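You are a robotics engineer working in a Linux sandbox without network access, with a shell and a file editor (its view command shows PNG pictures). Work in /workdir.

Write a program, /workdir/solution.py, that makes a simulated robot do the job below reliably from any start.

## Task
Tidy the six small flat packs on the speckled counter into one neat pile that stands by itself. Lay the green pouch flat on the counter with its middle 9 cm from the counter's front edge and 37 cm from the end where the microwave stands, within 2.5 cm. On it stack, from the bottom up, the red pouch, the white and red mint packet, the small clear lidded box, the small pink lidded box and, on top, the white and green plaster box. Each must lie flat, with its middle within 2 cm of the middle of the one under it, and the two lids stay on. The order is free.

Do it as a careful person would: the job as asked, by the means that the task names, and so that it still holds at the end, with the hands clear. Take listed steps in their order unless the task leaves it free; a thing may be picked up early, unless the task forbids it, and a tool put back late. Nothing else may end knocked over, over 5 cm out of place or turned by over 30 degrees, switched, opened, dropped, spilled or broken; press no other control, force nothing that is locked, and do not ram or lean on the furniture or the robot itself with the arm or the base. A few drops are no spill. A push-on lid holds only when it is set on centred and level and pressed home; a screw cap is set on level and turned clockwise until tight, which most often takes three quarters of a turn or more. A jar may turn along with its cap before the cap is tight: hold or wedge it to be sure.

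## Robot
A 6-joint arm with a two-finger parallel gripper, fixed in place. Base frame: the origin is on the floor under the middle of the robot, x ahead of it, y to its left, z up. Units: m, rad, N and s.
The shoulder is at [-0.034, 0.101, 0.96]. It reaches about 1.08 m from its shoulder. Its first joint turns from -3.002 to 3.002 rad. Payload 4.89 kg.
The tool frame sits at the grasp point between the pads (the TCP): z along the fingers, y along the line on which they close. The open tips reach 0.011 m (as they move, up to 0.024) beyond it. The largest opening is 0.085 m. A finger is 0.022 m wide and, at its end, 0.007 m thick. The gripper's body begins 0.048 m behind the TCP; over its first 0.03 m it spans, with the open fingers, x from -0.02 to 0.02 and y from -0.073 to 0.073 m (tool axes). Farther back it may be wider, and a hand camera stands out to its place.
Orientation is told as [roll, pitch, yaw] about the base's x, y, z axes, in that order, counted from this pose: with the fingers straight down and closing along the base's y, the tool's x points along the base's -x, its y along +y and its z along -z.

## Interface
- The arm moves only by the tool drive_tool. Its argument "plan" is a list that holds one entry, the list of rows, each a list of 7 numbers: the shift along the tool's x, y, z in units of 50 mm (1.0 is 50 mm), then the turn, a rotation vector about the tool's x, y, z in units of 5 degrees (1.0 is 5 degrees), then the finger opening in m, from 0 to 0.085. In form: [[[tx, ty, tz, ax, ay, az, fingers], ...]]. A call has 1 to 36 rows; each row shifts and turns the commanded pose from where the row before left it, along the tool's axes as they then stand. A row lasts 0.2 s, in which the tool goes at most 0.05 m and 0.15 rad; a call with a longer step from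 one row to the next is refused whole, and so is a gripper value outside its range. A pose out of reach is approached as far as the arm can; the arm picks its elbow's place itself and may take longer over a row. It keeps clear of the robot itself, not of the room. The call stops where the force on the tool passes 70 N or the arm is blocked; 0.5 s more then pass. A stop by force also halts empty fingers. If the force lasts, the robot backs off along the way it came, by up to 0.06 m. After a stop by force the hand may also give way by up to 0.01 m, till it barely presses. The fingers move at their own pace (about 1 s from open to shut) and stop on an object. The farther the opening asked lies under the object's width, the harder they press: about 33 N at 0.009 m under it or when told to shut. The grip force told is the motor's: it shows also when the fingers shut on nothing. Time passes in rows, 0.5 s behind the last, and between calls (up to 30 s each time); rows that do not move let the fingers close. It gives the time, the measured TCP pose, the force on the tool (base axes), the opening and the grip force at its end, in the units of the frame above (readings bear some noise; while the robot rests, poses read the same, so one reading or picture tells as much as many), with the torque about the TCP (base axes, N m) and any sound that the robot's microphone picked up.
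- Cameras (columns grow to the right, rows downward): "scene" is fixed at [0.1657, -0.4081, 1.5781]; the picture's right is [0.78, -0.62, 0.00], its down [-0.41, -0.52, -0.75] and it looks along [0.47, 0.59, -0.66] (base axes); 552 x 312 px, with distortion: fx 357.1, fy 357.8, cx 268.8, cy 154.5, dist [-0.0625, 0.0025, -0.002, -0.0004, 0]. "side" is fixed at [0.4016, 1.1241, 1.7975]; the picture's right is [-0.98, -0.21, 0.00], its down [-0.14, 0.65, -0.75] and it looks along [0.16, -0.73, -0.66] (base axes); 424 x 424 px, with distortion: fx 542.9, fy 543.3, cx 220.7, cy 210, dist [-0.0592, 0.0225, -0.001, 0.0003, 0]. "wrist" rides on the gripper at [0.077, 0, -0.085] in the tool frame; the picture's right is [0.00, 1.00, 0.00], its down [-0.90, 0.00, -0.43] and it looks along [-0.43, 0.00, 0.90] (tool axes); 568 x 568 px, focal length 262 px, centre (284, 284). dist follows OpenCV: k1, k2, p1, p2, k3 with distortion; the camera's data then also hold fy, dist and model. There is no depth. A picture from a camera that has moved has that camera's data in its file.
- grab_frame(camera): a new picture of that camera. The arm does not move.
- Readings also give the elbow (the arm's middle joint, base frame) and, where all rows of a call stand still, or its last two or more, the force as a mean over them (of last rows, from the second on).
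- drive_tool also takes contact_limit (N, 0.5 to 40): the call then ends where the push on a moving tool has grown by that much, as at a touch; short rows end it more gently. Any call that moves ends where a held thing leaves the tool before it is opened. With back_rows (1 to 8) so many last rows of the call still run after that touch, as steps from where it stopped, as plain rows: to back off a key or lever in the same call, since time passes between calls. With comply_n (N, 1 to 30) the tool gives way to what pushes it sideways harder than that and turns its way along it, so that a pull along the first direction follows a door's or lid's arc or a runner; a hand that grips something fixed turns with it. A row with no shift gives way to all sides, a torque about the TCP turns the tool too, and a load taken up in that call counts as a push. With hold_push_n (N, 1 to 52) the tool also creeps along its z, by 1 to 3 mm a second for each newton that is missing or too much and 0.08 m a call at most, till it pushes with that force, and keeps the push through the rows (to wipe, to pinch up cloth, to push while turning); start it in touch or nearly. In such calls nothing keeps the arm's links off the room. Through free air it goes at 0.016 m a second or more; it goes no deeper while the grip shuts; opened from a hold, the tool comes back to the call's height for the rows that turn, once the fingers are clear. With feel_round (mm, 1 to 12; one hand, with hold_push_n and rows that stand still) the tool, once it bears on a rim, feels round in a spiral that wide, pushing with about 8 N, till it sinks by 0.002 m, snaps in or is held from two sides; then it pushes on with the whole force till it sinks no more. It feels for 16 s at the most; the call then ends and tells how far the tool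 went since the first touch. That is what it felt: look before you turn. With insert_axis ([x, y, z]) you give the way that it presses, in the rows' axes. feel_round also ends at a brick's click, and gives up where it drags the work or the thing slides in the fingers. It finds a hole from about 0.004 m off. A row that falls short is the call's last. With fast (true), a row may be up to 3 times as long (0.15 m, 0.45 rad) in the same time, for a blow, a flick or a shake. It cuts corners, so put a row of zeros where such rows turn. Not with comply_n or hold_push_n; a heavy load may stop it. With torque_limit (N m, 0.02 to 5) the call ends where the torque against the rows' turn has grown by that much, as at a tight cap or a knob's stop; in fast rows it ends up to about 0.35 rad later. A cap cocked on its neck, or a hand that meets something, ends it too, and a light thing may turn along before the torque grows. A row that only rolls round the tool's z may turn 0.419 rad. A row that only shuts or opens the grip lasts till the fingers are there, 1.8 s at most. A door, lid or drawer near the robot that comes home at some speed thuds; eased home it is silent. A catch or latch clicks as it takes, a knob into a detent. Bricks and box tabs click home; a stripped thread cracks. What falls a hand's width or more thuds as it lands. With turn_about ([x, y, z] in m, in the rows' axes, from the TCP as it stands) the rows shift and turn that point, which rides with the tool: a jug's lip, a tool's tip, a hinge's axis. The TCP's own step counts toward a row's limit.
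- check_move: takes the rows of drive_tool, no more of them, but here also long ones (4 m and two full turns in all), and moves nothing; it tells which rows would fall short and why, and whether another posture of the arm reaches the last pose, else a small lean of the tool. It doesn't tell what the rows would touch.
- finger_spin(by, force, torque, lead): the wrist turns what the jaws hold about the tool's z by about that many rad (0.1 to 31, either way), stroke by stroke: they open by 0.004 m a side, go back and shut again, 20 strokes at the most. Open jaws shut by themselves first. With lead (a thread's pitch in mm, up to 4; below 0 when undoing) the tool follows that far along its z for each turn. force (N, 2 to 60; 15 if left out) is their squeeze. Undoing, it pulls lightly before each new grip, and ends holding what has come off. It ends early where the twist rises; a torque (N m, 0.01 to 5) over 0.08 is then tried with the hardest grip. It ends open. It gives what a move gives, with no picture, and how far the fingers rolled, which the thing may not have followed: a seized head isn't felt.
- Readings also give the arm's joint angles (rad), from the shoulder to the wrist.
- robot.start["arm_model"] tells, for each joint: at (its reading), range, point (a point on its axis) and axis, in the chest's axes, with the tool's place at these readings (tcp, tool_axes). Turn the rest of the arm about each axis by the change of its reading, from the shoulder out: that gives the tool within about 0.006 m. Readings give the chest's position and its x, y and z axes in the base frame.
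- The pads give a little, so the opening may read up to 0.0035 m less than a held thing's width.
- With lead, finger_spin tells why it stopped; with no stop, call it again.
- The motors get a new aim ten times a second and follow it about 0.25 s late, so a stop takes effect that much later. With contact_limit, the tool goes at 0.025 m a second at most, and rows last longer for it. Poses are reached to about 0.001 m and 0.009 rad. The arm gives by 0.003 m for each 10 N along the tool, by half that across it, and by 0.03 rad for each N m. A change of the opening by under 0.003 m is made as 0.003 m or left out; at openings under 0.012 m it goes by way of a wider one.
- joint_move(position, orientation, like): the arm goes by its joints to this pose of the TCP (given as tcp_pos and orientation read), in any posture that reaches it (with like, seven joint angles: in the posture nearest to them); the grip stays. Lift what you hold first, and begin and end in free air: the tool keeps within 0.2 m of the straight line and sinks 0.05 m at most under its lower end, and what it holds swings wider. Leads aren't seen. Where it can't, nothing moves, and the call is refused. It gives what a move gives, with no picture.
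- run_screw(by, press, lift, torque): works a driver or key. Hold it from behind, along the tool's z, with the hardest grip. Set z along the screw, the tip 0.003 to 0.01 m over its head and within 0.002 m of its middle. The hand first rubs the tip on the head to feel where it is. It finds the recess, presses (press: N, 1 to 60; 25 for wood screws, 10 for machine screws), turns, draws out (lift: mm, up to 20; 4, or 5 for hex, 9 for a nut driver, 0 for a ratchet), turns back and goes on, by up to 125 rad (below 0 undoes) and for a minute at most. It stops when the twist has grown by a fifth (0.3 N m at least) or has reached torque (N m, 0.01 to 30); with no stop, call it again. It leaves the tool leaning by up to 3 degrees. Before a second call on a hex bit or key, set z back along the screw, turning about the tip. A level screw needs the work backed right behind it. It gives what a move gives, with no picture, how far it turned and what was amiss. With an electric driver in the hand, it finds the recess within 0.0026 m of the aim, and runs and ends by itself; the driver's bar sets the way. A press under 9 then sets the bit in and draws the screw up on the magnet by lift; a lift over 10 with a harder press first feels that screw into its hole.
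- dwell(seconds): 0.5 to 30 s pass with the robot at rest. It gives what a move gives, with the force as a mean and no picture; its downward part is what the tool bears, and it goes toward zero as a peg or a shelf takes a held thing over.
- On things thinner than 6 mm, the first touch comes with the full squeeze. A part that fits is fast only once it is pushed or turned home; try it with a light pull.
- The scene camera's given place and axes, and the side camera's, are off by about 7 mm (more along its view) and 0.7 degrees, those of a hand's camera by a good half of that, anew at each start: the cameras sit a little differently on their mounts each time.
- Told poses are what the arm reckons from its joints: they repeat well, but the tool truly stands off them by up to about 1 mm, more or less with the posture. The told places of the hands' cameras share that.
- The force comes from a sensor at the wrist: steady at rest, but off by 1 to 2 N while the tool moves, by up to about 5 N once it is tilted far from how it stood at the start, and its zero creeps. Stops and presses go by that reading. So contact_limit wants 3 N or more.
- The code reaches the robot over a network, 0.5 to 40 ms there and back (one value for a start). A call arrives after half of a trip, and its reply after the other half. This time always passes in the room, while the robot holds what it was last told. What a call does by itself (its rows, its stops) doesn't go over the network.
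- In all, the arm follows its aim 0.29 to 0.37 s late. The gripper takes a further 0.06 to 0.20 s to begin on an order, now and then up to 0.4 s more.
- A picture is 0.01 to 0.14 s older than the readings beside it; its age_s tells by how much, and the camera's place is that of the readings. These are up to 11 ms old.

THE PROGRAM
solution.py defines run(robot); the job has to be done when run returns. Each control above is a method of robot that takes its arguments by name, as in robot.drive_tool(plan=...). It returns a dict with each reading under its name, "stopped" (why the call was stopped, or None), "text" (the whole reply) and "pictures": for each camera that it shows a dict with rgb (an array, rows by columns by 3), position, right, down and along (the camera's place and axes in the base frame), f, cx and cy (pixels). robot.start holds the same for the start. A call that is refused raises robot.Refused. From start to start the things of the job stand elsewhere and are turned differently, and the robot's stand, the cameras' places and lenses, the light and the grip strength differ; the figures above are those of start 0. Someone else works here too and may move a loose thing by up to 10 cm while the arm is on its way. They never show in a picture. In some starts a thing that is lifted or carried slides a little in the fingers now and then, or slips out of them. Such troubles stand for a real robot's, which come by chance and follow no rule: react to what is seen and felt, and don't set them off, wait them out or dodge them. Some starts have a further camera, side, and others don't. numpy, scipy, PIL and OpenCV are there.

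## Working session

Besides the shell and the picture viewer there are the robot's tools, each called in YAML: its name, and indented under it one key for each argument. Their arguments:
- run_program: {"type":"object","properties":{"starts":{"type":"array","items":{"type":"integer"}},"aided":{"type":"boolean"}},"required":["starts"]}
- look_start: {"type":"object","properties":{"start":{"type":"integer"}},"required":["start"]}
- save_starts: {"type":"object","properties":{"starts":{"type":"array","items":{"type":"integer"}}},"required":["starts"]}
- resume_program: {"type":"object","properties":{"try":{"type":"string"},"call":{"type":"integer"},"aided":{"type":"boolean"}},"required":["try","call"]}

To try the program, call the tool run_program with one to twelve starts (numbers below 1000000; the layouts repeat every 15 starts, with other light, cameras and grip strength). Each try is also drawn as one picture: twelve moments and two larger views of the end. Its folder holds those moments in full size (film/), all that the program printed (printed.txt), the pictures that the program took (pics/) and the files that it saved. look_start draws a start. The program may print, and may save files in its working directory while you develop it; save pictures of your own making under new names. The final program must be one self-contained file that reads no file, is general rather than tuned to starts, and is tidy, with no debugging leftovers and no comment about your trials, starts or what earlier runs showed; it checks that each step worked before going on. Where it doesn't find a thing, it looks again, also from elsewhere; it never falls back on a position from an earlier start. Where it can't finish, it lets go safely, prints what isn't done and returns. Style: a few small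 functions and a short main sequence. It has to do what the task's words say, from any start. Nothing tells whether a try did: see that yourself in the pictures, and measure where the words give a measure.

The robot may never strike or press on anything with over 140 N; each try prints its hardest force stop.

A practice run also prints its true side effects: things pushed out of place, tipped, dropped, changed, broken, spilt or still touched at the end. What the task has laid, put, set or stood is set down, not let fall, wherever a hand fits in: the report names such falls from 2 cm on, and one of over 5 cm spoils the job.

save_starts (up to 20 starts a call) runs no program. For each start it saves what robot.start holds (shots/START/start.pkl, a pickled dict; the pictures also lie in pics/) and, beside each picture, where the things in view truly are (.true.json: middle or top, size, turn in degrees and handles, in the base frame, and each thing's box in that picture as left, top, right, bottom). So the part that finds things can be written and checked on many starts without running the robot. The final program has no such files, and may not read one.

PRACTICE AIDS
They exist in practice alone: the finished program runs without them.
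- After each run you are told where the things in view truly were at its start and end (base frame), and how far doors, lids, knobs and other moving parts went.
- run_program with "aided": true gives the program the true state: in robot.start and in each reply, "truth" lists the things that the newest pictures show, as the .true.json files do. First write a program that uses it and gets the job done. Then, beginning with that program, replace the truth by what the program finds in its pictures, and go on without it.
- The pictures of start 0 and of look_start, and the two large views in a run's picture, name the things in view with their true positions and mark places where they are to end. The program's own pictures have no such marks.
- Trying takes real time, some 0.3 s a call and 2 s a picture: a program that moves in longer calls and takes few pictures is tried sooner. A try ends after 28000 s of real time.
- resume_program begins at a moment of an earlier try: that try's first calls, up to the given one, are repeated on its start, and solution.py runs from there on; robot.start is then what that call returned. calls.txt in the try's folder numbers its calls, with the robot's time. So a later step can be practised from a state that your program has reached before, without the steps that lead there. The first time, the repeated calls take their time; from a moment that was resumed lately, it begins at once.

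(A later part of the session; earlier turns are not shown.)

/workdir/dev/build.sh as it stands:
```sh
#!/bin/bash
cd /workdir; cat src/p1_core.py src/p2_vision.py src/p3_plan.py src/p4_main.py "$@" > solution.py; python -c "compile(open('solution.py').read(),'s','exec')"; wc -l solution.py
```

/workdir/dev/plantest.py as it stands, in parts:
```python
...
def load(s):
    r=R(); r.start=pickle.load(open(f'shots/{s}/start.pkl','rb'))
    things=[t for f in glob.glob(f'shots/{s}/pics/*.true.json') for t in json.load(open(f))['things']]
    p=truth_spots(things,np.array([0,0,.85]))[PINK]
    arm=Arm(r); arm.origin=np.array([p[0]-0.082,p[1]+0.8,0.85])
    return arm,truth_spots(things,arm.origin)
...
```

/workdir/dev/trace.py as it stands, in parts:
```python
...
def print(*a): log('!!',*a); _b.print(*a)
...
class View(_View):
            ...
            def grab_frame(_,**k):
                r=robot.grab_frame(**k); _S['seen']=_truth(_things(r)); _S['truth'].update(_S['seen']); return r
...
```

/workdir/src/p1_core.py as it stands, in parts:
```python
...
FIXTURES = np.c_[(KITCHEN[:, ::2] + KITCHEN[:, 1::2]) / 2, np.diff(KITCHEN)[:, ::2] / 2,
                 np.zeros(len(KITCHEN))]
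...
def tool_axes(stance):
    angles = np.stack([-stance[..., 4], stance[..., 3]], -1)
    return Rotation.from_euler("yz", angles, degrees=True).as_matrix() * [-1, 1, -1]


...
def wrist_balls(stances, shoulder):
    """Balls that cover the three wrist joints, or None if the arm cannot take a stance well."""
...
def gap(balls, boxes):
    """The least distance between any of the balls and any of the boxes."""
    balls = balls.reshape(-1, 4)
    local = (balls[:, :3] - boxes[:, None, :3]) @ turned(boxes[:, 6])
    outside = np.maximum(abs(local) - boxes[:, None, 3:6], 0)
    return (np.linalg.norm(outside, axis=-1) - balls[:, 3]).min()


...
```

```bash
cd /workdir; cat src/p2_vision.py; ls runs/026_start235 runs/026_start235/film; ls dev
```

```text
# ---------------------------------------------------------------- pictures

def blurred(image, sigma):
    return cv2.GaussianBlur(image, (0, 0), sigma)


def grid(area, z, cell):
    """Level points over the area (x from, x to, y from, y to); rows go with x, columns with y."""
    x, y = np.meshgrid(np.arange(*area[:2], cell), np.arange(*area[2:], cell), indexing="ij")
    return np.dstack([x, y, np.full_like(x, z)])


class View:
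    """A picture of the wrist camera, and how its pixels relate to the counter's frame."""

    def __init__(self, arm):
        arm.pause()
        self.arm, self.picture = arm, arm.robot.grab_frame(camera="wrist")["pictures"]["wrist"]
        self.image = np.log(blurred(np.float32(self.picture["rgb"]), 0.6) + 8)
        self.centre = np.array([self.picture["cx"], self.picture["cy"]]) - 0.5
        right, down = (np.indices(self.image.shape[1::-1]).T - self.centre).T / self.picture["f"]
        between_fingers = (abs(right) < 4 * arm.opening - 0.03) & (down < 0.68)
        self.free = np.uint8((down < 0.09) | between_fingers).T.copy()

    def pose(self):
        """The camera's place and its axes (as columns), corrected for how it sits on its mount."""
        told = Rotation.from_matrix(np.transpose([self.picture[k] for k in ("right", "down", "along")]))
        axes = (told * Rotation.from_rotvec(self.arm.mount[3:])).as_matrix()
        place = self.picture["position"] + told.apply(self.arm.mount[:3])
        return self.arm.local(place), turned(-self.arm.bearing) @ axes

    def pixels(self, points):
        place, axes = self.pose()
        seen = (points - place) @ axes
        return np.float32(seen[..., :2] / np.maximum(seen[..., 2:], 0.005) * self.picture["f"] + self.centre)

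    def rays(self, pixels):
        return np.insert((pixels - self.centre) / self.picture["f"], 2, 1, axis=-1) @ self.pose()[1].T

    def on_counter(self, pixels):
        place, rays = self.pose()[0], self.rays(pixels)
        return place - rays * place[2] / np.minimum(rays[..., 2:], -0.01)

    def sample(self, points):
        """The colours (logarithms) at a grid of points, and which of them are in free view."""
        pixels = self.pixels(points)
        return (cv2.remap(self.image, pixels, None, cv2.INTER_LINEAR, borderMode=cv2.BORDER_REPLICATE),
                cv2.remap(self.free, pixels, None, cv2.INTER_NEAREST) > 0)

    def unhindered(self, points, z):
        """Whether the sight lines through the points come down to level z over the counter."""
        place = self.pose()[0]
        lines = np.float32((points - place) * (z - place[2]) / (points[..., 2:] - place[2])).T + 1e-9
        free = (place[0] + lines[0] > 0.002) & (place[1] + lines[1] < -0.002)
        for box in KITCHEN:
            walls = np.float32(box.reshape(3, 2).T + [[-0.003], [0.003]] - place)[..., None, None] / lines
            free &= np.maximum(walls.min(0).max(0), 0) > np.minimum(walls.max(0).min(0), 1)
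        return free.T


def grain(colours, size):
    """The fine pattern of light and dark, without shadows."""
    grey = colours.mean(2)
    return grey - blurred(grey, size)


def chroma(colours):
    """Red against green and blue against green: what stays the same in light and shade."""
    return colours[..., ::2] - colours[..., 1:2]


# ---------------------------------------------------------------- finding the counter

def agreement(first, second, points):
    """Where two views show the same pattern at the points, as they do on a real surface."""
    (a, in_a), (b, in_b) = first.sample(points), second.sample(points)
    a, b = grain(a, 2), grain(b, 2)
    return in_a & in_b & (blurred(a * b, 3) > 0.4 * blurred(a * a + b * b, 3) + 0.0005)


def find_level(arm, first, second):
    """Put the origin on the largest patterned level surface ahead of the hand, and note its tint."""
    place = first.pose()[0]
    drops = np.arange(0.2, 0.6, 0.005)
    levels = [place + grid((0, 2 * drop, -drop, drop), -drop, drop / 100) for drop in drops]
    points = max((points[agreement(first, second, points)] for points in levels), key=len)
    if len(points) < 2000:
        raise Setback("the counter is not in view")
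    arm.tint = np.median(chroma(first.sample(points[None])[0])[0], axis=0)
    arm.origin = arm.origin + turned(arm.bearing) @ [np.percentile(points[:, 0], 25), place[1], points[0, 2]]


def speckled(view, points):
    """Which points of a millimetre grid show the counter's stone, and which are in view."""
    colours, seen = view.sample(points)
    plain = np.linalg.norm(blurred(chroma(colours), 1) - view.arm.tint, axis=2) < 0.17
    mottled = cv2.cornerMinEigenVal(blurred(colours.mean(2), 1), 21) > 2.5e-4
    stone = cv2.morphologyEx(np.uint8(seen & plain & mottled), cv2.MORPH_OPEN, np.ones((13, 13)))
    patches = cv2.connectedComponents(stone)[1]
    return patches == 1 + np.bincount(patches.ravel(), minlength=2)[1:].argmax(), seen


def find_edges(arm, views):
    """Put the frame on the counter's front edge, and on its end if the first view shows that."""
    front, end = [], None
    for view in reversed(views):
        points = grid((-0.25, 0.25, -0.5, 0.5), 0, 0.001) + [0, view.pose()[0][1], 0]
        stone, seen = speckled(view, points)
        columns = np.flatnonzero(stone.sum(0) > 25)
        if len(columns) < 150:
            raise Setback("the counter is not in view")
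        rows = stone.argmax(0)[columns]
        front += list(points[rows, columns][::5])
        beyond = seen[int(np.median(rows)), columns[-1] + 30:].any()
        end = points[0, columns[-1], 1] + 0.003 if beyond else None  # the rounded rim hides the last bit
    slope, x = siegelslopes(*np.transpose(front)[:2])
    y = views[0].pose()[0][1] if end is None else end
    arm.origin = arm.origin + turned(arm.bearing) @ [x + slope * y, y, 0]
    arm.bearing -= np.degrees(np.arctan(slope))
    return end is not None


def shared_marks(first, second):
    """Pixel pairs at which two views show the same speckles of the counter."""
    points = grid((0.005, 0.18, -0.9, -0.005), 0, 0.001)
    (a, in_a), (b, in_b) = first.sample(points), second.sample(points)
    a, b = (np.uint8(np.clip(128 + 200 * grain(colours, 12), 0, 255)) for colours in (a, b))
    marks = cv2.goodFeaturesToTrack(a, 150, 0.05, 12, mask=cv2.erode(np.uint8(in_a & in_b), np.ones((25, 25))))
    if marks is None:
        return np.zeros((2, 0, 2))
    there = cv2.calcOpticalFlowPyrLK(a, b, marks, None, winSize=(25, 25), maxLevel=2)[0]
    back = cv2.calcOpticalFlowPyrLK(b, a, there, None, winSize=(25, 25), maxLevel=2)[0]
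    sure = np.linalg.norm(back - marks, axis=2)[:, 0] < 0.3
    return [view.pixels(points[0, 0] + 0.001 * np.c_[found[sure, 0, ::-1], np.zeros(sure.sum())])
            for view, found in ((first, marks), (second, there))]


def calibrate(arm, views):
    """Fit the camera's seat on its mount and the counter's height, so that all views agree."""
    def misfit(values):
        arm.mount, arm.origin[2] = values[:6], values[6]
        apart = [(a.on_counter(in_a) - b.on_counter(in_b))[:, :2].ravel() for a, b, in_a, in_b in pairs]
        return np.concatenate([*apart, arm.mount / 20]) * 1000

    for spread in (1.0, 0.3):
        pairs = [(a, b, *shared_marks(a, b)) for a, b in combinations(views, 2)]
        guess = np.r_[arm.mount, arm.origin[2]]
        fit = least_squares(misfit, guess, loss="cauchy", f_scale=spread, x_scale=0.001)
    if len(fit.fun) < 300 or np.median(abs(misfit(fit.x))) > 0.5:
        raise Setback("the views of the counter do not agree")


# ---------------------------------------------------------------- finding the packs

def local_mean(values, weights, sigma, doubt=1e-4):
    """The mean of the weighted values near each point; it tends to 0 where weights are under doubt."""
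    if values.ndim == 3:
        return np.dstack([local_mean(layer, weights, sigma, doubt) for layer in cv2.split(values)])
    return blurred(values * weights, sigma) / (blurred(np.float32(weights), sigma) + doubt)


def likeness(pack, view, points, z, cell):
    """How much each point of a grid looks like the pack (1 at the most), and which are in view."""
    colours, seen = view.sample(points)
    seen &= view.unhindered(points, z)
    hue = blurred(chroma(colours), 0.001 / cell) - view.arm.tint
    vivid = np.linalg.norm(hue, axis=2)
    plain = seen & (vivid < 0.15)
    hue -= local_mean(hue, plain & (grain(colours, 0.01 / cell) > 0), 0.015 / cell, doubt=0.05)
    if not pack.colour:  # clear plastic veils the speckles and is faintly blue at its walls
        rough = np.sqrt(local_mean(grain(colours, 0.004 / cell) ** 2, seen, 0.002 / cell))
        smooth = (2 - 2.5 * rough / (local_mean(rough, plain, 0.04 / cell) + 1e-4)).clip(0, 1)
        blue = hue[..., 1] - hue[..., 0]
        blue -= local_mean(blue, plain, 0.006 / cell)
        red = hue[..., 0] > 0.12  # red print under it shows through, but pale
        match = np.where(red, 0.7, 0.2 + 0.6 * smooth + 12 * blue)
        return (match - 10 * np.maximum(vivid - np.where(red, 0.3, 0.2), 0)).clip(0, 1), seen
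    relative = (blurred(hue, 0.0015 / cell) @ [1, 1j]) / complex(*pack.colour)
    match = (2 * relative.real - 3 * np.maximum(abs(relative.imag) - 0.1, 0) - 0.2).clip(0, 1)
    if pack.marks:  # what is dark speaks for the pack in its colour, and against it in any other
        grey = blurred(colours.mean(2), 0.002 / cell)
        dark = cv2.dilate(grey, np.ones((int(0.02 / cell) | 1,) * 2)) - grey
        match = (1.5 * match - 0.5) * (dark / 0.7).clip(0, 1)
    return match, seen


def pattern(pack, direction, cell):
    """The likeness that the pack would show, and the area in which that is expected."""
    size = int(0.075 / cell)
    u, v = (np.indices((2 * size + 1,) * 2).T - size).dot(turned(direction)[:2, :2] * cell).T

    def patch(start, end, width):
        inside = np.minimum(np.minimum(u - start, end - u), width / 2 - abs(v))
        return np.clip(0.5 + inside / (2 * cell), 0, 1)

    marks = pack.marks or [(-pack.length / 2, pack.length / 2, pack.width, 1)]
    length, width = 2 * pack.half[:2] + (0 if pack.marks else 0.012)
    return sum(mark[3] * patch(*mark[:3]) for mark in marks), patch(-length / 2, length / 2, width)


def best_match(pack, views, others, area, z, directions, cell):
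    """The spot at height z in the area that fits the views best, and a score of up to 1.

    Views from straight above count most, and no pack can lie inside a fixture.
    """
    reach = int(0.075 / cell) * cell
    points = grid(np.add(area, [-reach, reach + cell] * 2), z + pack.height * (1 if pack.marks else 0.9), cell)
    total, weight = 0, 1e-9
    for view in views:
        match, seen = likeness(pack, view, points, z, cell)
        sight = view.pose()[0] - points
        steepness = seen * (sight[..., 2] / np.linalg.norm(sight, axis=2)) ** 10
        total, weight = total + match * steepness, weight + steepness
    match, seen = total / weight, weight > 1e-6
    for other, spot in others.items():
        if other != pack and spot[2] + other.height > z + 0.001:
            seen &= (abs((points - spot[:3]) @ turned(spot[3]))[..., :2] > other.half[:2] + 0.002).any(2)
    solid = (abs(points[..., None, :] - FIXTURES[:, :3]) < FIXTURES[:, 3:6] - [0.008, 0.008, 0]).all(3).any(2)
    shown = np.float32(np.dstack([2 * match * seen, -0.5 * seen, -0.5 * match ** 2 * seen - solid]))
    found = []
    for direction in directions:
        expected, within = pattern(pack, direction, cell)
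        template = np.float32(np.dstack([expected, expected ** 2, within]) / (expected ** 2).sum())
        _, score, _, (column, row) = cv2.minMaxLoc(cv2.matchTemplate(shown, template, cv2.TM_CCORR))
        found.append((score, area[0] + row * cell, area[2] + column * cell, z, direction))
    return np.array(max(found)[1:]), max(found)[0]


def refine(pack, views, others, spot):
    """The best spot within a few millimetres and degrees of the given one, and its score."""
    directions = np.add.outer(spot[3] + np.arange(-6, 7), [0, 180] if pack.marks else [0]).ravel()
    spot, score = best_match(pack, views, others, around(spot, 0.006), spot[2], directions, 0.001)
    return np.r_[spot[:3], wrap(spot[3])], score


def locate(pack, views, others, z, area):
    """Search the area coarsely, then finely: the best spot and its score."""
    spot, _ = best_match(pack, views, others, area, z, range(0, 360 if pack.marks else 180, 6), 0.003)
    return refine(pack, views, others, spot)


def take_stock(views, known):
    """Where the packs are, listed from the bottom up. One that is covered lies where it was last seen.

    The last one known was handled last, so it may have come down on any of the others.
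    """
    found, spots = {}, {}
    for pack in [p for p in PACKS if p not in known] + list(known)[::-1]:
        lower = {p: s for p, s in known.items() if p != pack and p not in found}
        if pack in known and overlapping(pack, known[pack], found):
            found[pack] = known[pack]
            continue
        others = {p: s for p, s in lower.items() if PACKS.index(p) < PACKS.index(pack)} | found
        beneath = overlapping(pack, known[pack], lower) if found and pack in known else lower
        searches = [(0, WORKTOP)] + [(s[2] + p.height, around(s, 0.08)) for p, s in beneath.items()]
        spot, score = max((locate(pack, views, others, *search) for search in searches), key=lambda fit: fit[1])
        if score > pack.bar:
            found[pack] = spot
    for pack, spot in reversed(found.items()):
        z = max((s[2] + p.height for p, s in overlapping(pack, spot, spots).items()), default=0)
        if abs(z - spot[2]) > 0.001:
            spot = locate(pack, views, found, z, around(spot, 0.02))[0]
        spots[pack] = spot
    return spots
runs/026_start235:
calls.txt
film
film.png
pics
printed.txt
solution.py

runs/026_start235/film:
00_0s.png
01_63s.png
02_98s.png
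03_175s.png
04_297s.png
05_426s.png
06_752s.png
07_1005s.png
08_1250s.png
09_1563s.png
10_1870s.png
11_2226s.png
build.sh
c0.npy
cal0.py
data.py
drop.py
e1.py
e2.py
e3.py
good1.py
good2.py
h.py
hand.py
lib0.py
m1.py
m2.py
mc.py
mkdrop.py
mounts.pkl
ov.py
ov2.py
pl.pkl
plantest.py
probe.py
rounds.py
sheet.py
stats.py
t1.py
t10.py
t11.py
t12.py
t13.py
t14.py
t15.py
t16.py
t17.py
t18.py
t19.py
t2.py
t20.py
t21.py
t22.py
t23.py
t24.py
t25.py
t26.py
t27.py
t28.py
t29.py
t3.py
t30.py
t31.py
t32.py
t33.py
t4.py
t5.py
t6.py
t7.py
t8.py
t9.py
trace.py
```

View /workdir/runs/026_start235/film.png

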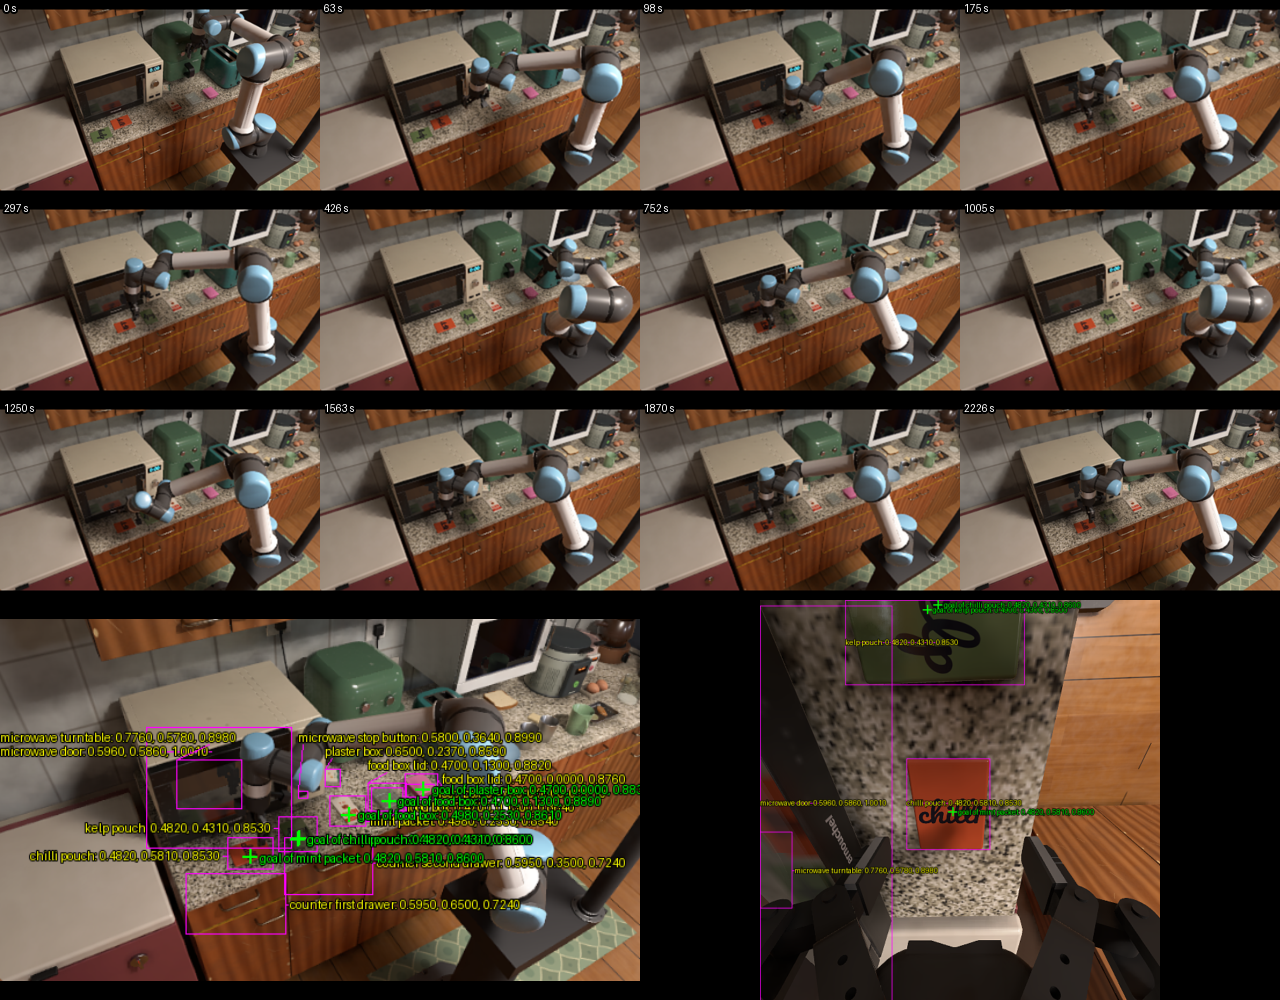

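```bash
cd /workdir; python - <<'E'
import pickle,glob,numpy as np
np.set_printoptions(precision=3,suppress=True,linewidth=200)
for s in list(range(200,280)):
    try: d=pickle.load(open(f'shots/{s}/start.pkl','rb'))
    except Exception as e: continue
    print(s,s%15,np.array(d['tcp_pos']),np.array(d['joint angles']),np.array(d['elbow']),np.array(d['chest position']))
print(d['arm_model'])
E
```

```text
200 5 [ 0.539 -0.156  1.12 ] [-0.586 -0.016  0.     1.646  1.632  1.567 -0.586] [0.058 0.01  1.385] [ 0.   -0.    0.96]
201 6 [0.307 0.357 1.153] [ 0.651 -0.185  0.     1.71   1.525  1.571  0.651] [-0.007 -0.042  1.378] [-0.    0.    0.96]
202 7 [ 0.533 -0.085  1.169] [-0.461 -0.07   0.     1.573  1.503  1.571 -0.461] [0.036 0.02  1.384] [ 0.   -0.    0.96]
203 8 [0.364 0.321 1.116] [ 0.506 -0.164  0.     1.789  1.623  1.571  0.504] [-0.004 -0.028  1.379] [-0.   -0.    0.96]
204 9 [ 0.453 -0.32   1.079] [-0.951  0.005  0.     1.731  1.735  1.571 -0.951] [0.067 0.002 1.385] [ 0.   -0.    0.96]
205 10 [0.249 0.463 1.079] [ 0.913 -0.012  0.     1.745  1.733  1.571  0.913] [ 0.052 -0.     1.385] [-0.    0.    0.96]
206 11 [0.386 0.281 1.078] [ 0.393 -0.187  0.     1.904  1.717  1.571  0.393] [-0.016 -0.024  1.378] [0.   0.   0.96]
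207 12 [0.541 0.108 1.156] [-0.054 -0.042  0.     1.576  1.536  1.569 -0.054] [0.043 0.008 1.385] [ 0.   -0.    0.96]
208 13 [0.539 0.354 1.068] [0.41  0.223 0.    1.515 1.738 1.571 0.408] [0.143 0.044 1.375] [-0.   -0.    0.96]
209 14 [0.61  0.151 1.099] [0.03  0.152 0.    1.52  1.674 1.571 0.03 ] [0.124 0.009 1.38 ] [0.   0.   0.96]
210 0 [ 0.544 -0.032  1.121] [-0.346 -0.059  0.     1.682  1.625  1.571 -0.346] [0.039 0.015 1.384] [-0.   -0.    0.96]
211 1 [0.48  0.251 1.13 ] [ 0.26  -0.052  0.     1.655  1.604  1.571  0.26 ] [0.037 0.001 1.384] [0.   0.   0.96]
212 2 [0.455 0.387 1.085] [0.531 0.113 0.    1.597 1.71  1.571 0.532] [0.098 0.03  1.382] [0.   0.   0.96]
213 3 [0.396 0.188 1.083] [ 0.152 -0.311  0.     1.984  1.676  1.569  0.152] [-0.069 -0.013  1.365] [ 0.   -0.    0.96]
214 4 [ 0.487 -0.35   1.099] [-0.932  0.11   0.     1.566  1.676  1.571 -0.932] [ 0.093 -0.033  1.382] [ 0.   -0.    0.96]
215 5 [0.581 0.161 1.105] [0.052 0.091 0.    1.573 1.662 1.571 0.051] [0.098 0.009 1.383] [-0.   -0.    0.96]
216 6 [0.418 0.411 1.081] [0.606 0.094 0.    1.63  1.726 1.571 0.606] [0.089 0.029 1.383] [0.   0.   0.96]
217 7 [ 0.597 -0.149  1.104] [-0.515  0.12   0.     1.543  1.662  1.571 -0.515] [ 0.108 -0.019  1.382] [-0.    0.    0.96]
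218 8 [ 0.561 -0.005  1.127] [-0.279 -0.023  0.     1.634  1.613  1.571 -0.279] [0.053 0.009 1.385] [-0.    0.    0.96]
219 9 [ 0.532 -0.052  1.116] [-0.398 -0.084  0.     1.721  1.635  1.571 -0.398] [0.03  0.02  1.383] [0.   0.   0.96]
220 10 [ 0.559 -0.044  1.143] [-0.36  -0.023  0.     1.592  1.569  1.571 -0.36 ] [0.053 0.01  1.385] [-0.    0.    0.96]
221 11 [ 0.543 -0.138  1.115] [-0.548 -0.016  0.     1.658  1.644  1.571 -0.548] [0.058 0.01  1.385] [0.   0.   0.96]
222 12 [0.359 0.341 1.128] [ 0.55  -0.138  0.     1.737  1.599  1.571  0.55 ] [ 0.006 -0.025  1.381] [0.   0.   0.96]
223 13 [0.508 0.342 1.085] [0.412 0.138 0.    1.571 1.71  1.571 0.412] [0.111 0.03  1.381] [-0.   -0.    0.96]
224 14 [ 0.48  -0.319  1.122] [-0.906  0.045  0.     1.578  1.623  1.571 -0.908] [ 0.077 -0.011  1.385] [-0.    0.    0.96]
225 0 [0.373 0.312 1.074] [ 0.475 -0.155  0.     1.888  1.733  1.571  0.475] [-0.002 -0.024  1.38 ] [ 0.   -0.    0.96]
226 1 [0.514 0.247 1.079] [0.236 0.03  0.    1.705 1.735 1.571 0.236] [0.07  0.01  1.385] [-0.   -0.    0.96]
227 2 [0.438 0.271 1.088] [ 0.33  -0.101  0.     1.806  1.705  1.571  0.33 ] [ 0.017 -0.007  1.383] [0.   0.   0.96]
228 3 [0.409 0.214 1.167] [ 0.216 -0.248  0.     1.726  1.48   1.571  0.216] [-0.043 -0.016  1.372] [0.   0.   0.96]
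229 4 [0.523 0.192 1.126] [ 0.122 -0.021  0.     1.634  1.614  1.571  0.12 ] [0.051 0.006 1.385] [0.   0.   0.96]
230 5 [ 0.51  -0.211  1.164] [-0.71  -0.03   0.     1.548  1.518  1.573 -0.71 ] [0.055 0.014 1.385] [0.   0.   0.96]
231 6 [ 0.531 -0.025  1.13 ] [-0.342 -0.094  0.     1.693  1.599  1.571 -0.342] [0.025 0.02  1.383] [0.   0.   0.96]
232 7 [0.547 0.162 1.065] [0.058 0.026 0.    1.742 1.77  1.571 0.058] [0.071 0.008 1.385] [0.   0.   0.96]
233 8 [0.327 0.321 1.092] [ 0.55  -0.225  0.     1.899  1.674  1.571  0.552] [-0.024 -0.044  1.374] [-0.   -0.    0.96]
234 9 [ 0.544 -0.138  1.1  ] [-0.548 -0.012  0.     1.693  1.682  1.571 -0.548] [0.059 0.009 1.385] [-0.   -0.    0.96]
235 10 [0.607 0.05  1.089] [-0.157  0.105  0.     1.597  1.702  1.569 -0.154] [0.105 0.    1.383] [0.   0.   0.96]
236 11 [0.377 0.411 1.062] [0.654 0.042 0.    1.735 1.777 1.571 0.653] [0.07  0.016 1.385] [-0.   -0.    0.96]
237 12 [ 0.597 -0.048  1.135] [-0.34   0.07   0.     1.517  1.588  1.571 -0.34 ] [ 0.09  -0.003  1.384] [-0.   -0.    0.96]
238 13 [0.377 0.43  1.065] [0.682 0.077 0.    1.691 1.768 1.571 0.682] [0.081 0.026 1.384] [ 0.   -0.    0.96]
239 14 [ 0.436 -0.353  1.13 ] [-1.018  0.012  0.     1.592  1.607  1.571 -1.016] [ 0.069 -0.001  1.385] [-0.   -0.    0.96]
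240 0 [0.486 0.359 1.122] [0.457 0.117 0.    1.501 1.618 1.571 0.457] [0.101 0.028 1.382] [ 0.   -0.    0.96]
241 1 [ 0.463 -0.292  1.126] [-0.901 -0.03   0.     1.644  1.614  1.571 -0.901] [0.058 0.014 1.385] [ 0.   -0.    0.96]
242 2 [0.376 0.367 1.155] [ 0.579 -0.061  0.     1.599  1.536  1.571  0.579] [ 0.034 -0.009  1.384] [-0.    0.    0.96]
243 3 [ 0.577 -0.002  1.129] [-0.267  0.017  0.     1.588  1.606  1.571 -0.267] [0.069 0.005 1.385] [0.   0.   0.96]
244 4 [0.478 0.293 1.158] [0.346 0.002 0.    1.531 1.532 1.571 0.346] [0.058 0.007 1.385] [-0.    0.    0.96]
245 5 [0.506 0.078 1.171] [-0.127 -0.136  0.     1.625  1.489  1.574 -0.129] [0.004 0.014 1.381] [0.   0.   0.96]
246 6 [0.451 0.13  1.164] [-0.012 -0.239  0.     1.726  1.485  1.573 -0.012] [-0.041  0.008  1.373] [0.   0.   0.96]
247 7 [0.535 0.166 1.119] [ 0.066 -0.014  0.     1.648  1.632  1.571  0.066] [0.054 0.007 1.385] [-0.   -0.    0.96]
248 8 [0.392 0.36  1.113] [ 0.548 -0.047  0.     1.695  1.648  1.571  0.548] [ 0.039 -0.004  1.385] [-0.    0.    0.96]
249 9 [0.525 0.313 1.131] [0.351 0.124 0.    1.47  1.595 1.571 0.353] [0.107 0.025 1.382] [-0.    0.    0.96]
250 10 [0.279 0.56  1.077] [0.972 0.232 0.    1.477 1.71  1.571 0.972] [0.109 0.085 1.374] [-0.   -0.    0.96]
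251 11 [ 0.555 -0.082  1.147] [-0.435 -0.021  0.     1.581  1.56   1.571 -0.435] [0.055 0.01  1.385] [0.   0.   0.96]
252 12 [0.493 0.351 1.098] [0.44  0.122 0.    1.555 1.676 1.571 0.44 ] [0.104 0.028 1.382] [0.   0.   0.96]
253 13 [ 0.465 -0.22   1.118] [-0.792 -0.12   0.     1.747  1.628  1.573 -0.794] [0.029 0.041 1.382] [ 0.   -0.    0.96]
254 14 [ 0.537 -0.159  1.143] [-0.593 -0.017  0.     1.588  1.573  1.567 -0.595] [0.058 0.01  1.385] [ 0.   -0.    0.96]
255 0 [ 0.614 -0.035  1.091] [-0.307  0.117  0.     1.578  1.696  1.571 -0.307] [ 0.109 -0.008  1.382] [-0.    0.    0.96]
256 1 [ 0.596 -0.001  1.156] [-0.255  0.065  0.     1.471  1.534  1.569 -0.255] [0.088 0.    1.384] [0.   0.   0.96]
257 2 [0.516 0.057 1.073] [-0.173 -0.11   0.     1.852  1.742  1.571 -0.173] [0.015 0.015 1.382] [-0.    0.    0.96]
258 3 [0.551 0.089 1.134] [-0.094 -0.026  0.     1.62   1.595  1.569 -0.094] [0.049 0.008 1.385] [-0.    0.    0.96]
259 4 [ 0.53  -0.192  1.091] [-0.654  0.002  0.     1.702  1.705  1.571 -0.654] [0.065 0.005 1.385] [-0.    0.    0.96]
260 5 [ 0.414 -0.377  1.171] [-1.079  0.023  0.     1.477  1.497  1.571 -1.077] [ 0.071 -0.005  1.385] [0.   0.   0.96]
261 6 [0.597 0.034 1.14 ] [-0.188  0.068  0.     1.508  1.576  1.571 -0.188] [0.089 0.001 1.384] [0.   0.   0.96]
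262 7 [0.413 0.154 1.169] [ 0.056 -0.307  0.     1.759  1.452  1.571  0.056] [-0.068  0.     1.365] [-0.    0.    0.96]
263 8 [0.396 0.263 1.154] [ 0.342 -0.208  0.     1.73   1.524  1.571  0.342] [-0.025 -0.023  1.376] [0.   0.   0.96]
264 9 [ 0.434 -0.153  1.103] [-0.726 -0.262  0.     1.897  1.635  1.571 -0.726] [-0.018  0.078  1.371] [-0.    0.    0.96]
265 10 [0.479 0.118 1.109] [-0.038 -0.183  0.     1.822  1.642  1.571 -0.038] [-0.017  0.01   1.378] [-0.   -0.    0.96]
266 11 [0.318 0.356 1.096] [ 0.635 -0.168  0.     1.843  1.676  1.571  0.635] [-0.001 -0.037  1.379] [ 0.   -0.    0.96]
267 12 [ 0.451 -0.262  1.112] [-0.881 -0.094  0.     1.74   1.646  1.571 -0.881] [0.04  0.035 1.383] [0.   0.   0.96]
268 13 [ 0.392 -0.217  1.093] [-0.923 -0.279  0.     1.934  1.655  1.571 -0.923] [-0.005  0.098  1.369] [-0.    0.    0.96]
269 14 [0.54  0.151 1.075] [ 0.033 -0.003  0.     1.749  1.745  1.567  0.033] [0.058 0.007 1.385] [-0.   -0.    0.96]
270 0 [ 0.546 -0.132  1.083] [-0.534 -0.003  0.     1.728  1.723  1.571 -0.534] [0.062 0.007 1.385] [-0.    0.    0.96]
271 1 [ 0.429 -0.159  1.093] [-0.747 -0.265  0.     1.925  1.658  1.571 -0.749] [-0.017  0.081  1.37 ] [-0.    0.    0.96]
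272 2 [0.455 0.343 1.117] [0.456 0.035 0.    1.602 1.637 1.571 0.456] [0.07  0.013 1.385] [-0.    0.    0.96]
273 3 [ 0.419 -0.246  1.097] [-0.915 -0.18   0.     1.85   1.67   1.571 -0.915] [0.019 0.065 1.378] [ 0.   -0.    0.96]
274 4 [ 0.487 -0.256  1.153] [-0.813 -0.03   0.     1.574  1.545  1.571 -0.813] [0.056 0.014 1.385] [0.   0.   0.96]
275 5 [ 0.589 -0.103  1.081] [-0.443  0.084  0.     1.642  1.726  1.571 -0.443] [ 0.095 -0.009  1.384] [0.   0.   0.96]
276 6 [0.5   0.254 1.158] [ 0.255 -0.005  0.     1.536  1.532  1.571  0.257] [0.056 0.006 1.385] [-0.    0.    0.96]
277 7 [0.389 0.215 1.088] [ 0.232 -0.288  0.     1.957  1.67   1.571  0.23 ] [-0.059 -0.021  1.367] [-0.   -0.    0.96]
278 8 [ 0.559 -0.039  1.087] [-0.347 -0.014  0.     1.728  1.714  1.571 -0.347] [0.057 0.008 1.385] [-0.   -0.    0.96]
279 9 [0.55  0.019 1.067] [-0.239 -0.031  0.     1.796  1.768  1.571 -0.237] [0.049 0.01  1.385] [-0.    0.    0.96]
{'at': [-0.23859, -0.03072, 0.0, 1.79647, 1.76767, 1.57149, -0.23806], 'range': [[-2.96706, 2.96706], [-1.65806, 1.95477], [0.0, 0.0], [0.03491, 2.86234], [-1.15192, 4.76475], [-2.96706, 2.96706], [-3.05433, 3.05433]], 'point': [[0.06, 0.0, 0.0], [0.0926, 0.1341, 0.0], [0.0926, 0.1341, 0.0], [0.049, 0.0099, 0.4248], [0.4226, -0.081, 0.3488], [0.4527, 0.0424, 0.3488], [0.55, 0.0187, 0.249]], 'axis': [[0.0, 0.0, 1.0], [0.2363, 0.9717, 0.0], [0.0, 0.0, 0.0], [0.2363, 0.9717, 0.0], [-0.2363, -0.9717, 0.0], [-0.9717, 0.2363, -0.0018], [0.0016, -0.0012, -1.0]], 'slides': [False, False, False, False, False, False, False], 'tcp': [0.5502, 0.0185, 0.107], 'tool_axes': [[-1.0, 0.0005, -0.0016], [0.0005, 1.0, -0.0012], [0.0016, -0.0012, -1.0]]}
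```

```bash
cd /workdir; sed -n 80,150p runs/026_start235/calls.txt | tr '\n' ';'; ls runs/026_start235/pics | head -50 | tr '\n' ' '; cat dev/probe.py | head -30; cat dev/hand.py | head -40
```

```text
80 106.8 s drive_tool;81 106.8 s grab_frame;82 110.5 s drive_tool;83 111.3 s drive_tool;84 111.3 s grab_frame;85 113.6 s drive_tool;86 114.4 s drive_tool;87 114.4 s grab_frame;88 128.7 s drive_tool;89 129.6 s drive_tool;90 129.6 s grab_frame;91 130.9 s drive_tool;92 133.3 s drive_tool;93 134.2 s drive_tool;94 135.0 s drive_tool;95 135.8 s drive_tool;96 136.7 s drive_tool;97 137.5 s drive_tool;98 138.3 s drive_tool;99 139.2 s drive_tool;100 140.0 s drive_tool;101 141.4 s drive_tool;102 142.8 s drive_tool;103 143.7 s drive_tool;104 144.7 s drive_tool;105 149.1 s drive_tool;106 150.0 s drive_tool;107 150.0 s grab_frame;108 152.0 s drive_tool;109 152.8 s drive_tool;110 152.8 s grab_frame;111 156.5 s drive_tool;112 157.3 s drive_tool;113 157.3 s grab_frame;114 159.6 s drive_tool;115 160.4 s drive_tool;116 160.4 s grab_frame;117 175.2 s drive_tool;118 176.0 s drive_tool;119 176.0 s grab_frame;120 177.2 s drive_tool;121 179.8 s drive_tool;122 182.1 s drive_tool;123 182.9 s drive_tool;124 184.3 s drive_tool;125 185.8 s drive_tool;126 190.0 s drive_tool;127 191.0 s drive_tool;128 191.8 s drive_tool;129 191.9 s grab_frame;130 193.7 s drive_tool;131 194.5 s drive_tool;132 194.5 s grab_frame;133 198.2 s drive_tool;134 199.0 s drive_tool;135 199.0 s grab_frame;136 201.3 s drive_tool;137 202.1 s drive_tool;138 202.1 s grab_frame;139 216.5 s drive_tool;140 217.3 s drive_tool;141 217.3 s grab_frame;142 218.5 s drive_tool;143 221.1 s drive_tool;144 223.8 s drive_tool;145 224.6 s drive_tool;146 226.1 s drive_tool;147 227.5 s drive_tool;148 231.7 s drive_tool;149 232.7 s drive_tool;150 233.6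 s drive_tool;000_scene.json 000_scene.png 000_side.json 000_side.png 000_wrist.json 000_wrist.png 003_wrist.json 003_wrist.png 006_wrist.json 006_wrist.png 010_wrist.json 010_wrist.png 013_wrist.json 013_wrist.png 017_wrist.json 017_wrist.png 020_wrist.json 020_wrist.png 024_wrist.json 024_wrist.png 027_wrist.json 027_wrist.png 031_wrist.json 031_wrist.png 034_wrist.json 034_wrist.png 038_wrist.json 038_wrist.png 041_wrist.json 041_wrist.png 045_wrist.json 045_wrist.png 048_wrist.json 048_wrist.png 052_wrist.json 052_wrist.png 055_wrist.json 055_wrist.png 062_wrist.json 062_wrist.png 093_wrist.json 093_wrist.png 096_wrist.json 096_wrist.png 1001_wrist.json 1001_wrist.png 1004_wrist.json 1004_wrist.png 1007_wrist.json 1007_wrist.png 
def rd(arm,tag): log('    ',tag,arm.reading['grip_width'],arm.reading['grip_force'],arm.reading['force'][2],'STOP' if arm.reading['stopped'] else '')
def stack(arm):
    spots=survey(arm,{})
    for pack,squeezes in ((GREEN,(0.009,0.009,0.009,0.012,0.012,0.012)),(RED,(0.012,0.012,0.016,0.016,0.016,0.016))):
        for k,sq in enumerate(squeezes):
            P=pack._replace(squeeze=sq); sp={(P if p==pack else p):s for p,s in spots.items()}
            for _ in range(2):
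                plan=plan_move(arm,P,pack.goal,sp); travel(arm,plan.hover,plan.opening,sp)
                if _==0: sp[P]=spots[pack]=locate(pack,[View(arm)],{},0,around(sp[P],0.11))[0]
            if not isinstance(plan,Carry):
                slide(arm,plan); continue
            log('GRIP',pack.name,sq)
            arm.go(backed_off(plan.grip, pack.height / 2 + 0.008), touch=8)
            arm.go(plan.grip, step=0.003, touch=6); arm.move(plan.grip)
            arm.set_fingers(plan.span); rd(arm,'span')
            arm.opening=plan.span-sq; arm.move(plan.squeeze); rd(arm,'squeeze')
            for _ in range(4): arm.pause(); rd(arm,'wait')
            arm.move(shifted(plan.squeeze,z=0.015),step=0.005); rd(arm,'up')
            arm.pause(); rd(arm,'up')
            if k in (0,5):
                cv2.imwrite(f'g_{pack.name[:3]}{k}.png',arm.robot.grab_frame(camera='wrist')['pictures']['wrist']['rgb'][:,:,::-1])
            set_down(arm,plan.squeeze,0.003); arm.set_fingers(plan.opening); arm.move(backed_off(arm.stance,0.05))
    return []
import sys;sys.path.insert(0,'dev')
from cal0 import *; from sheet import sheet
S=pickle.load(open('runs/004_start13/shots.pkl','rb'))
def pj(s,P):
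    o,A=cam(s); q=(P-o)@A; n=q[:,:2]/q[:,2:]; r2=(n**2).sum(1,keepdims=True); d=s['dist']
    return n*(1+d[0]*r2+d[1]*r2**2)*s['f']+[s['cx'],s['cy']],q[:,2]
def balls(w):
    reach=np.interp(w,[0,.04,.06,.075,.085],[.0238,.0224,.0187,.0144,.011])
    B=[]
    for sg in(-1,1):
        B+=[(x,sg*(w/2+.0035),reach-z,.0045) for x in(-.007,.007) for z in(.004,.012,.02)]
        B+=[(0,sg*(w/2+.009),reach-.036,.016),(0,sg*(w/2*.7+.02),reach-.056,.021),(0,sg*(w/4+.028),-.075,.022)]
    B+=[(0,0,-z,.043) for z in(.1,.125,.15,.18)]+[(.082,0,-.096,.03),(.05,0,-.125,.025)]
    return np.array(B)
ims=[]
for s in S:
    k=4
    im=cv2.resize(s['rgb'][:,:,::-1],None,fx=k,fy=k,interpolation=cv2.INTER_CUBIC); im=(255*(im/255.)**0.5).astype(np.uint8)
    raw=im.copy()
    B=balls(s['grip']); uv,d=pj(s,s['tcp']+B[:,:3]@s['R'].T)
    for u,dd,r in zip(uv,d,B[:,3]): cv2.circle(im,tuple((u*k).astype(int)),int(r/dd*s['f']*k),(0,255,255),1)
    c=(uv[-4]*k).astype(int); ims.append(im[max(0,c[1]-330):c[1]+470,c[0]-260:c[0]+260])
sheet(ims,4,'v/a.png',0.9)
```

View /workdir/runs/026_start235/film/11_2226s.png

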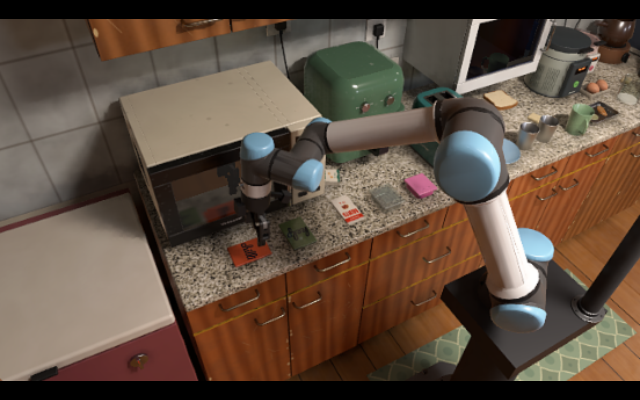

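```bash
cd /workdir; cat > solution.py <<'E'
def run(robot):
    print(robot.start["text"])
    print({k:v for k,v in robot.start.items() if k not in ("pictures","text")})
    print(robot.grab_frame(camera="scene")["text"])
    print(robot.grab_frame(camera="side")["text"])
E
```

```text
(no output)
```

resume_program:
  try: "026_start235"
  call: 122

```text
start 235: the program ran to its end; ended at 182 s after 2 calls; force stops 0; side effects: none; picture: runs/027_start235/film.png
truly, at the start (base frame, m): kelp pouch middle [0.48, 0.72, 0.853], turned -180.0 degrees; chilli pouch middle [0.515, 0.59, 0.853], turned -180.0 degrees; mint packet middle [0.498, 0.253, 0.854], turned 90.0 degrees; food box middle [0.47, 0.13, 0.864], turned -180.0 degrees; food box middle [0.47, 0.0, 0.861], turned -180.0 degrees; food box lid middle [0.47, 0.13, 0.882], turned -180.0 degrees; plaster box middle [0.65, 0.237, 0.859], turned -28.0 degrees; food box lid middle [0.47, 0.0, 0.876], turned -180.0 degrees; air fryer timer dial middle [0.666, 0.015, 1.08], turned to 0.0 degrees (shut 0.0, open 270.0); air fryer temperature dial middle [0.666, 0.105, 1.08], turned to 0.0 degrees (shut 0.0, open 270.0); air fryer basket middle [0.735, 0.06, 0.938], slid to 0.0 (shut 0.0, open 0.195); toaster lever middle [0.559, -0.185, 0.976], slid to -0.0 (shut 0.0, open 0.076); toaster middle [0.59, -0.185, 0.945], turned -90.0 degrees; microwave time dial middle [0.571, 0.342, 1.007], turned to -0.0 degrees (shut 0.0, open 330.0); microwave start button middle [0.58, 0.32, 0.899], slid to -0.0 (shut 0.0, open 0.002); counter third drawer middle [0.595, 0.05, 0.724], slid to 0.0 (shut 0.0, open 0.37)
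truly, at the end (base frame, m): kelp pouch middle [0.482, 0.431, 0.853], turned 90.0 degrees; kitchen counter top [0.488, -0.4, 0.85], turned -90.0 degrees; chilli pouch middle [0.482, 0.581, 0.853], turned 178.0 degrees; mint packet middle [0.498, 0.253, 0.854], turned 90.0 degrees; food box middle [0.47, 0.13, 0.864], turned -180.0 degrees; food box middle [0.47, 0.0, 0.861], turned -180.0 degrees; food box lid middle [0.47, 0.13, 0.882], turned -180.0 degrees; plaster box middle [0.65, 0.237, 0.859], turned -28.0 degrees; food box lid middle [0.47, 0.0, 0.876], turned -180.0 degrees; microwave door middle [0.596, 0.586, 1.001], turned to -0.0 degrees (shut 0.0, open 100.0); counter first drawer middle [0.595, 0.65, 0.724], slid to 0.0 (shut 0.0, open 0.37); microwave stop button middle [0.58, 0.364, 0.899], slid to -0.0 (shut 0.0, open 0.002); microwave time dial middle [0.571, 0.342, 1.007], turned to -0.0 degrees (shut 0.0, open 330.0); counter second drawer middle [0.595, 0.35, 0.724], slid to 0.0 (shut 0.0, open 0.37); microwave turntable middle [0.776, 0.578, 0.898], turned to 0.0 degrees (shut 0.0, open 90.0); kimchi fridge dial middle [0.361, 0.95, 0.74], turned to 0.0 degrees (shut 0.0, open 90.0)
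truly, parts that move: air fryer timer dial turns from 0 (shut) to 270 (open) degrees: 0 at the start, 0 to 0 on the way, 0 at the end; air fryer temperature dial turns from 0 (shut) to 270 (open) degrees: 0 at the start, 0 to 0 on the way, 0 at the end; air fryer basket slides from 0 (shut) to 195 (open) mm: 0 at the start, 0 to 0 on the way, 0 at the end; toaster lever slides from 0 (shut) to 76 (open) mm: -0 at the start, -0 to -0 on the way, -0 at the end; microwave time dial turns from 0 (shut) to 330 (open) degrees: -0 at the start, -0 to -0 on the way, -0 at the end; microwave start button slides from 0 (shut) to 2 (open) mm: -0 at the start, -0 to -0 on the way, -0 at the end; counter third drawer slides from 0 (shut) to 370 (open) mm: 0 at the start, 0 to 0 on the way, 0 at the end; microwave stop button slides from 0 (shut) to 2 (open) mm: -0 at the start, -0 to -0 on the way, -0 at the end
t: 182.1
tcp_pos: [0.4742, 0.5653, 0.8836]
orientation: [-0.016, -0.101, 1.532]
force: [-0.1, 0.1, -0.8]
ft_torque: [-0.01, 0.0, 0.0]
grip_width: 0.0851
grip_force: 0.0
joint angles: [0.724, 0.569, 0.0, 1.541, 2.194, 1.508, -0.805]
elbow: [0.2269, 0.1572, 1.3182]
joints allow a turn about the tool's z of: [3.84, -2.269]
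the forearm leant on something, up to 76 N
chest position: [0.0002, 0.0001, 0.9601]
chest axes: [[1.0, 0.0, 0.0], [0.0, 1.0, 0.0], [0.0, 0.0, 1.0]]
hardest press of base, trunk or arm so far: 75 N
stops so far: 1
stopped in row 5: the arm was blocked (forearm on something outside); the commanded pose is now the measured one
{'stopped': 'stopped in row 5: the arm was blocked (forearm on something outside); the commanded pose is now the measured one', 't': 182.1, 'tcp_pos': [0.4742, 0.5653, 0.8836], 'orientation': [-0.016, -0.101, 1.532], 'force': [-0.1, 0.1, -0.8], 'ft_torque': [-0.01, 0.0, 0.0], 'grip_width': 0.0851, 'grip_force': 0.0, 'joint angles': [0.724, 0.569, 0.0, 1.541, 2.194, 1.508, -0.805], 'elbow': [0.2269, 0.1572, 1.3182], "joints allow a turn about the tool's z of": [3.84, -2.269], 'the forearm leant on something, up to 76 N': '', 'chest position': [0.0002, 0.0001, 0.9601], 'chest axes': [[1.0, 0.0, 0.0], [0.0, 1.0, 0.0], [0.0, 0.0, 1.0]], 'hardest press of base, trunk or arm so far': '75 N', 'stops so far': 1, 'stopped in row 5': 'the arm was blocked (forearm on something outside); the commanded pose is now the measured one', 'arm_model': {'at': [-0.15638, 0.10455, 0.0, 1.5975, 1.701, 1.56992, -0.15341], 'range': [[-2.96706, 2.96706], [-1.65806, 1.95477], [0.0, 0.0], [0.03491, 2.86234], [-1.15192, 4.76475], [-2.96706, 2.96706], [-3.05433, 3.05433]], 'point': [[0.06, 0.0, 0.0], [0.0815, 0.1363, 0.0], [0.0815, 0.1363, 0.0], [0.1049, 0.0, 0.4227], [0.4888, -0.0605, 0.3714], [0.5085, 0.0649, 0.3714], [0.6072, 0.0494, 0.2713]], 'axis': [[0.0, 0.0, 1.0], [0.1558, 0.9878, 0.0], [0.0, 0.0, 0.0], [0.1558, 0.9878, 0.0], [-0.1558, -0.9878, 0.0], [-0.9878, 0.1558, 0.0011], [-0.0009, 0.0011, -1.0]], 'slides': [False, False, False, False, False, False, False], 'tcp': [0.6071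, 0.0496, 0.1292], 'tool_axes': [[-1.0, 0.003, 0.0009], [0.003, 1.0, 0.0011], [-0.0009, 0.0011, -1.0]]}}
taken
taken
```

```bash
cd /workdir; dev/build.sh; ls runs | tail -2
```

```text
920 solution.py
026_start308
027_start235
```

```bash
cd /workdir; ls runs/027_start235/pics | tail; cat > dev/fk.py <<'E'
import pickle,numpy as np,sys
sys.path.insert(0,'/workdir')
from scipy.spatial.transform import Rotation as Ro
np.set_printoptions(precision=4,suppress=True,linewidth=200)
def fk(model,q,chest=(0,0,0.96)):
    P=np.array(model['point']+[model['tcp']],float); A=np.array(model['axis'],float)
    for i in range(7):
        if not A[i].any(): continue
        R=Ro.from_rotvec(A[i]*(q[i]-model['at'][i]))
        P[i+1:]=P[i]+R.apply(P[i+1:]-P[i]); 
        if i<6: A[i+1:]=R.apply(A[i+1:])
    return P+chest,A
if __name__=='__main__':
    import solution as S
    d=pickle.load(open('shots/235/start.pkl','rb'))
    P,A=fk(d['arm_model'],[0.724, 0.569, 0.0, 1.541, 2.194, 1.508, -0.805])
    C=np.array([0.388,0.80,0.85])
    print(P-C); print(A)
    st=np.array([[*(np.array([0.4742, 0.5653, 0.8836])-C),88,5]])
    for lean in (5,-5):
        st[0,4]=lean
        print(S.tool_axes(st)[0,:,2])
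        w=S.wrist_balls(st,np.array([0.06,0,0.96])-C); print(w)
        for b in w[0]: print(S.gap(b,S.FIXTURES[:1]),S.gap(b,S.FIXTURES))
    for t in np.linspace(0,1,11):
        p=P[4]+(P[3]-P[4])*t-C
        print(t,p,S.gap(np.r_[p,0],S.FIXTURES))
E
python dev/fk.py
```

```text
146_scene.json
146_scene.png
147_side.json
147_side.png
[[-0.328  -0.8     0.11  ]
 [-0.4194 -0.6966  0.11  ]
 [-0.4194 -0.6966  0.11  ]
 [-0.1611 -0.6431  0.4681]
 [ 0.0909 -0.4202  0.2668]
 [ 0.0068 -0.3252  0.2668]
 [ 0.0836 -0.2489  0.1757]
 [ 0.0865 -0.2343  0.0344]]
[[ 0.      0.      1.    ]
 [-0.6624  0.7492  0.    ]
 [ 0.      0.      0.    ]
 [-0.6624  0.7492 -0.    ]
 [ 0.6624 -0.7492  0.    ]
 [-0.7466 -0.66   -0.0839]
 [ 0.0211  0.1025 -0.9945]]
[ 0.003   0.0871 -0.9962]
[[[ 0.0855 -0.2558  0.2747  0.05  ]
  [ 0.0854 -0.2575  0.2946  0.05  ]
  [ 0.0481 -0.2888  0.2717  0.05  ]
  [-0.0043 -0.3351  0.2675  0.05  ]
  [ 0.0527 -0.3695  0.2687  0.05  ]
  [ 0.1113 -0.4358  0.2687  0.05  ]]]
0.05853608935670347 0.05853608935670347
0.0586944314820709 0.0586944314820709
0.09593457594667822 0.07982556507568182
0.14829245717264283 0.10798190332688053
0.0912830869431779 0.04915017926163809
0.03267800284833468 0.019799004579283574
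[-0.003  -0.0871 -0.9962]
[[[ 0.0869 -0.2136  0.2747  0.05  ]
  [ 0.087  -0.2119  0.2946  0.05  ]
  [ 0.051  -0.2483  0.2778  0.05  ]
  [ 0.0007 -0.2968  0.2822  0.05  ]
  [ 0.0592 -0.3286  0.281   0.05  ]
  [ 0.1206 -0.3923  0.281   0.05  ]]]
0.05706391064329648 0.05706391064329648
0.05710203619266878 0.05710203619266878
0.09298123787214448 0.09298123787214448
0.14326549599253163 0.11781286691656347
0.08481580319745792 0.05371920244160955
0.023377623221665603 -0.0030483770624488774
0.0 [ 0.0909 -0.4202  0.2668] 0.07286829545467027
0.1 [ 0.0657 -0.4425  0.2869] 0.11115143977003258
0.2 [ 0.0405 -0.4648  0.307 ] 0.14990970496746775
0.30000000000000004 [ 0.0153 -0.4871  0.3272] 0.18249965409835076
0.4 [-0.0099 -0.5094  0.3473] 0.21177155266513398
0.5 [-0.0351 -0.5317  0.3674] 0.24224671695982705
0.6000000000000001 [-0.0603 -0.5539  0.3875] 0.2748364612665099
0.7000000000000001 [-0.0855 -0.5762  0.4077] 0.3089661988068938
0.8 [-0.1107 -0.5985  0.4278] 0.34417810297702595
0.9 [-0.1359 -0.6208  0.4479] 0.3801715982718166
1.0 [-0.1611 -0.6431  0.4681] 0.4167442197514331
```

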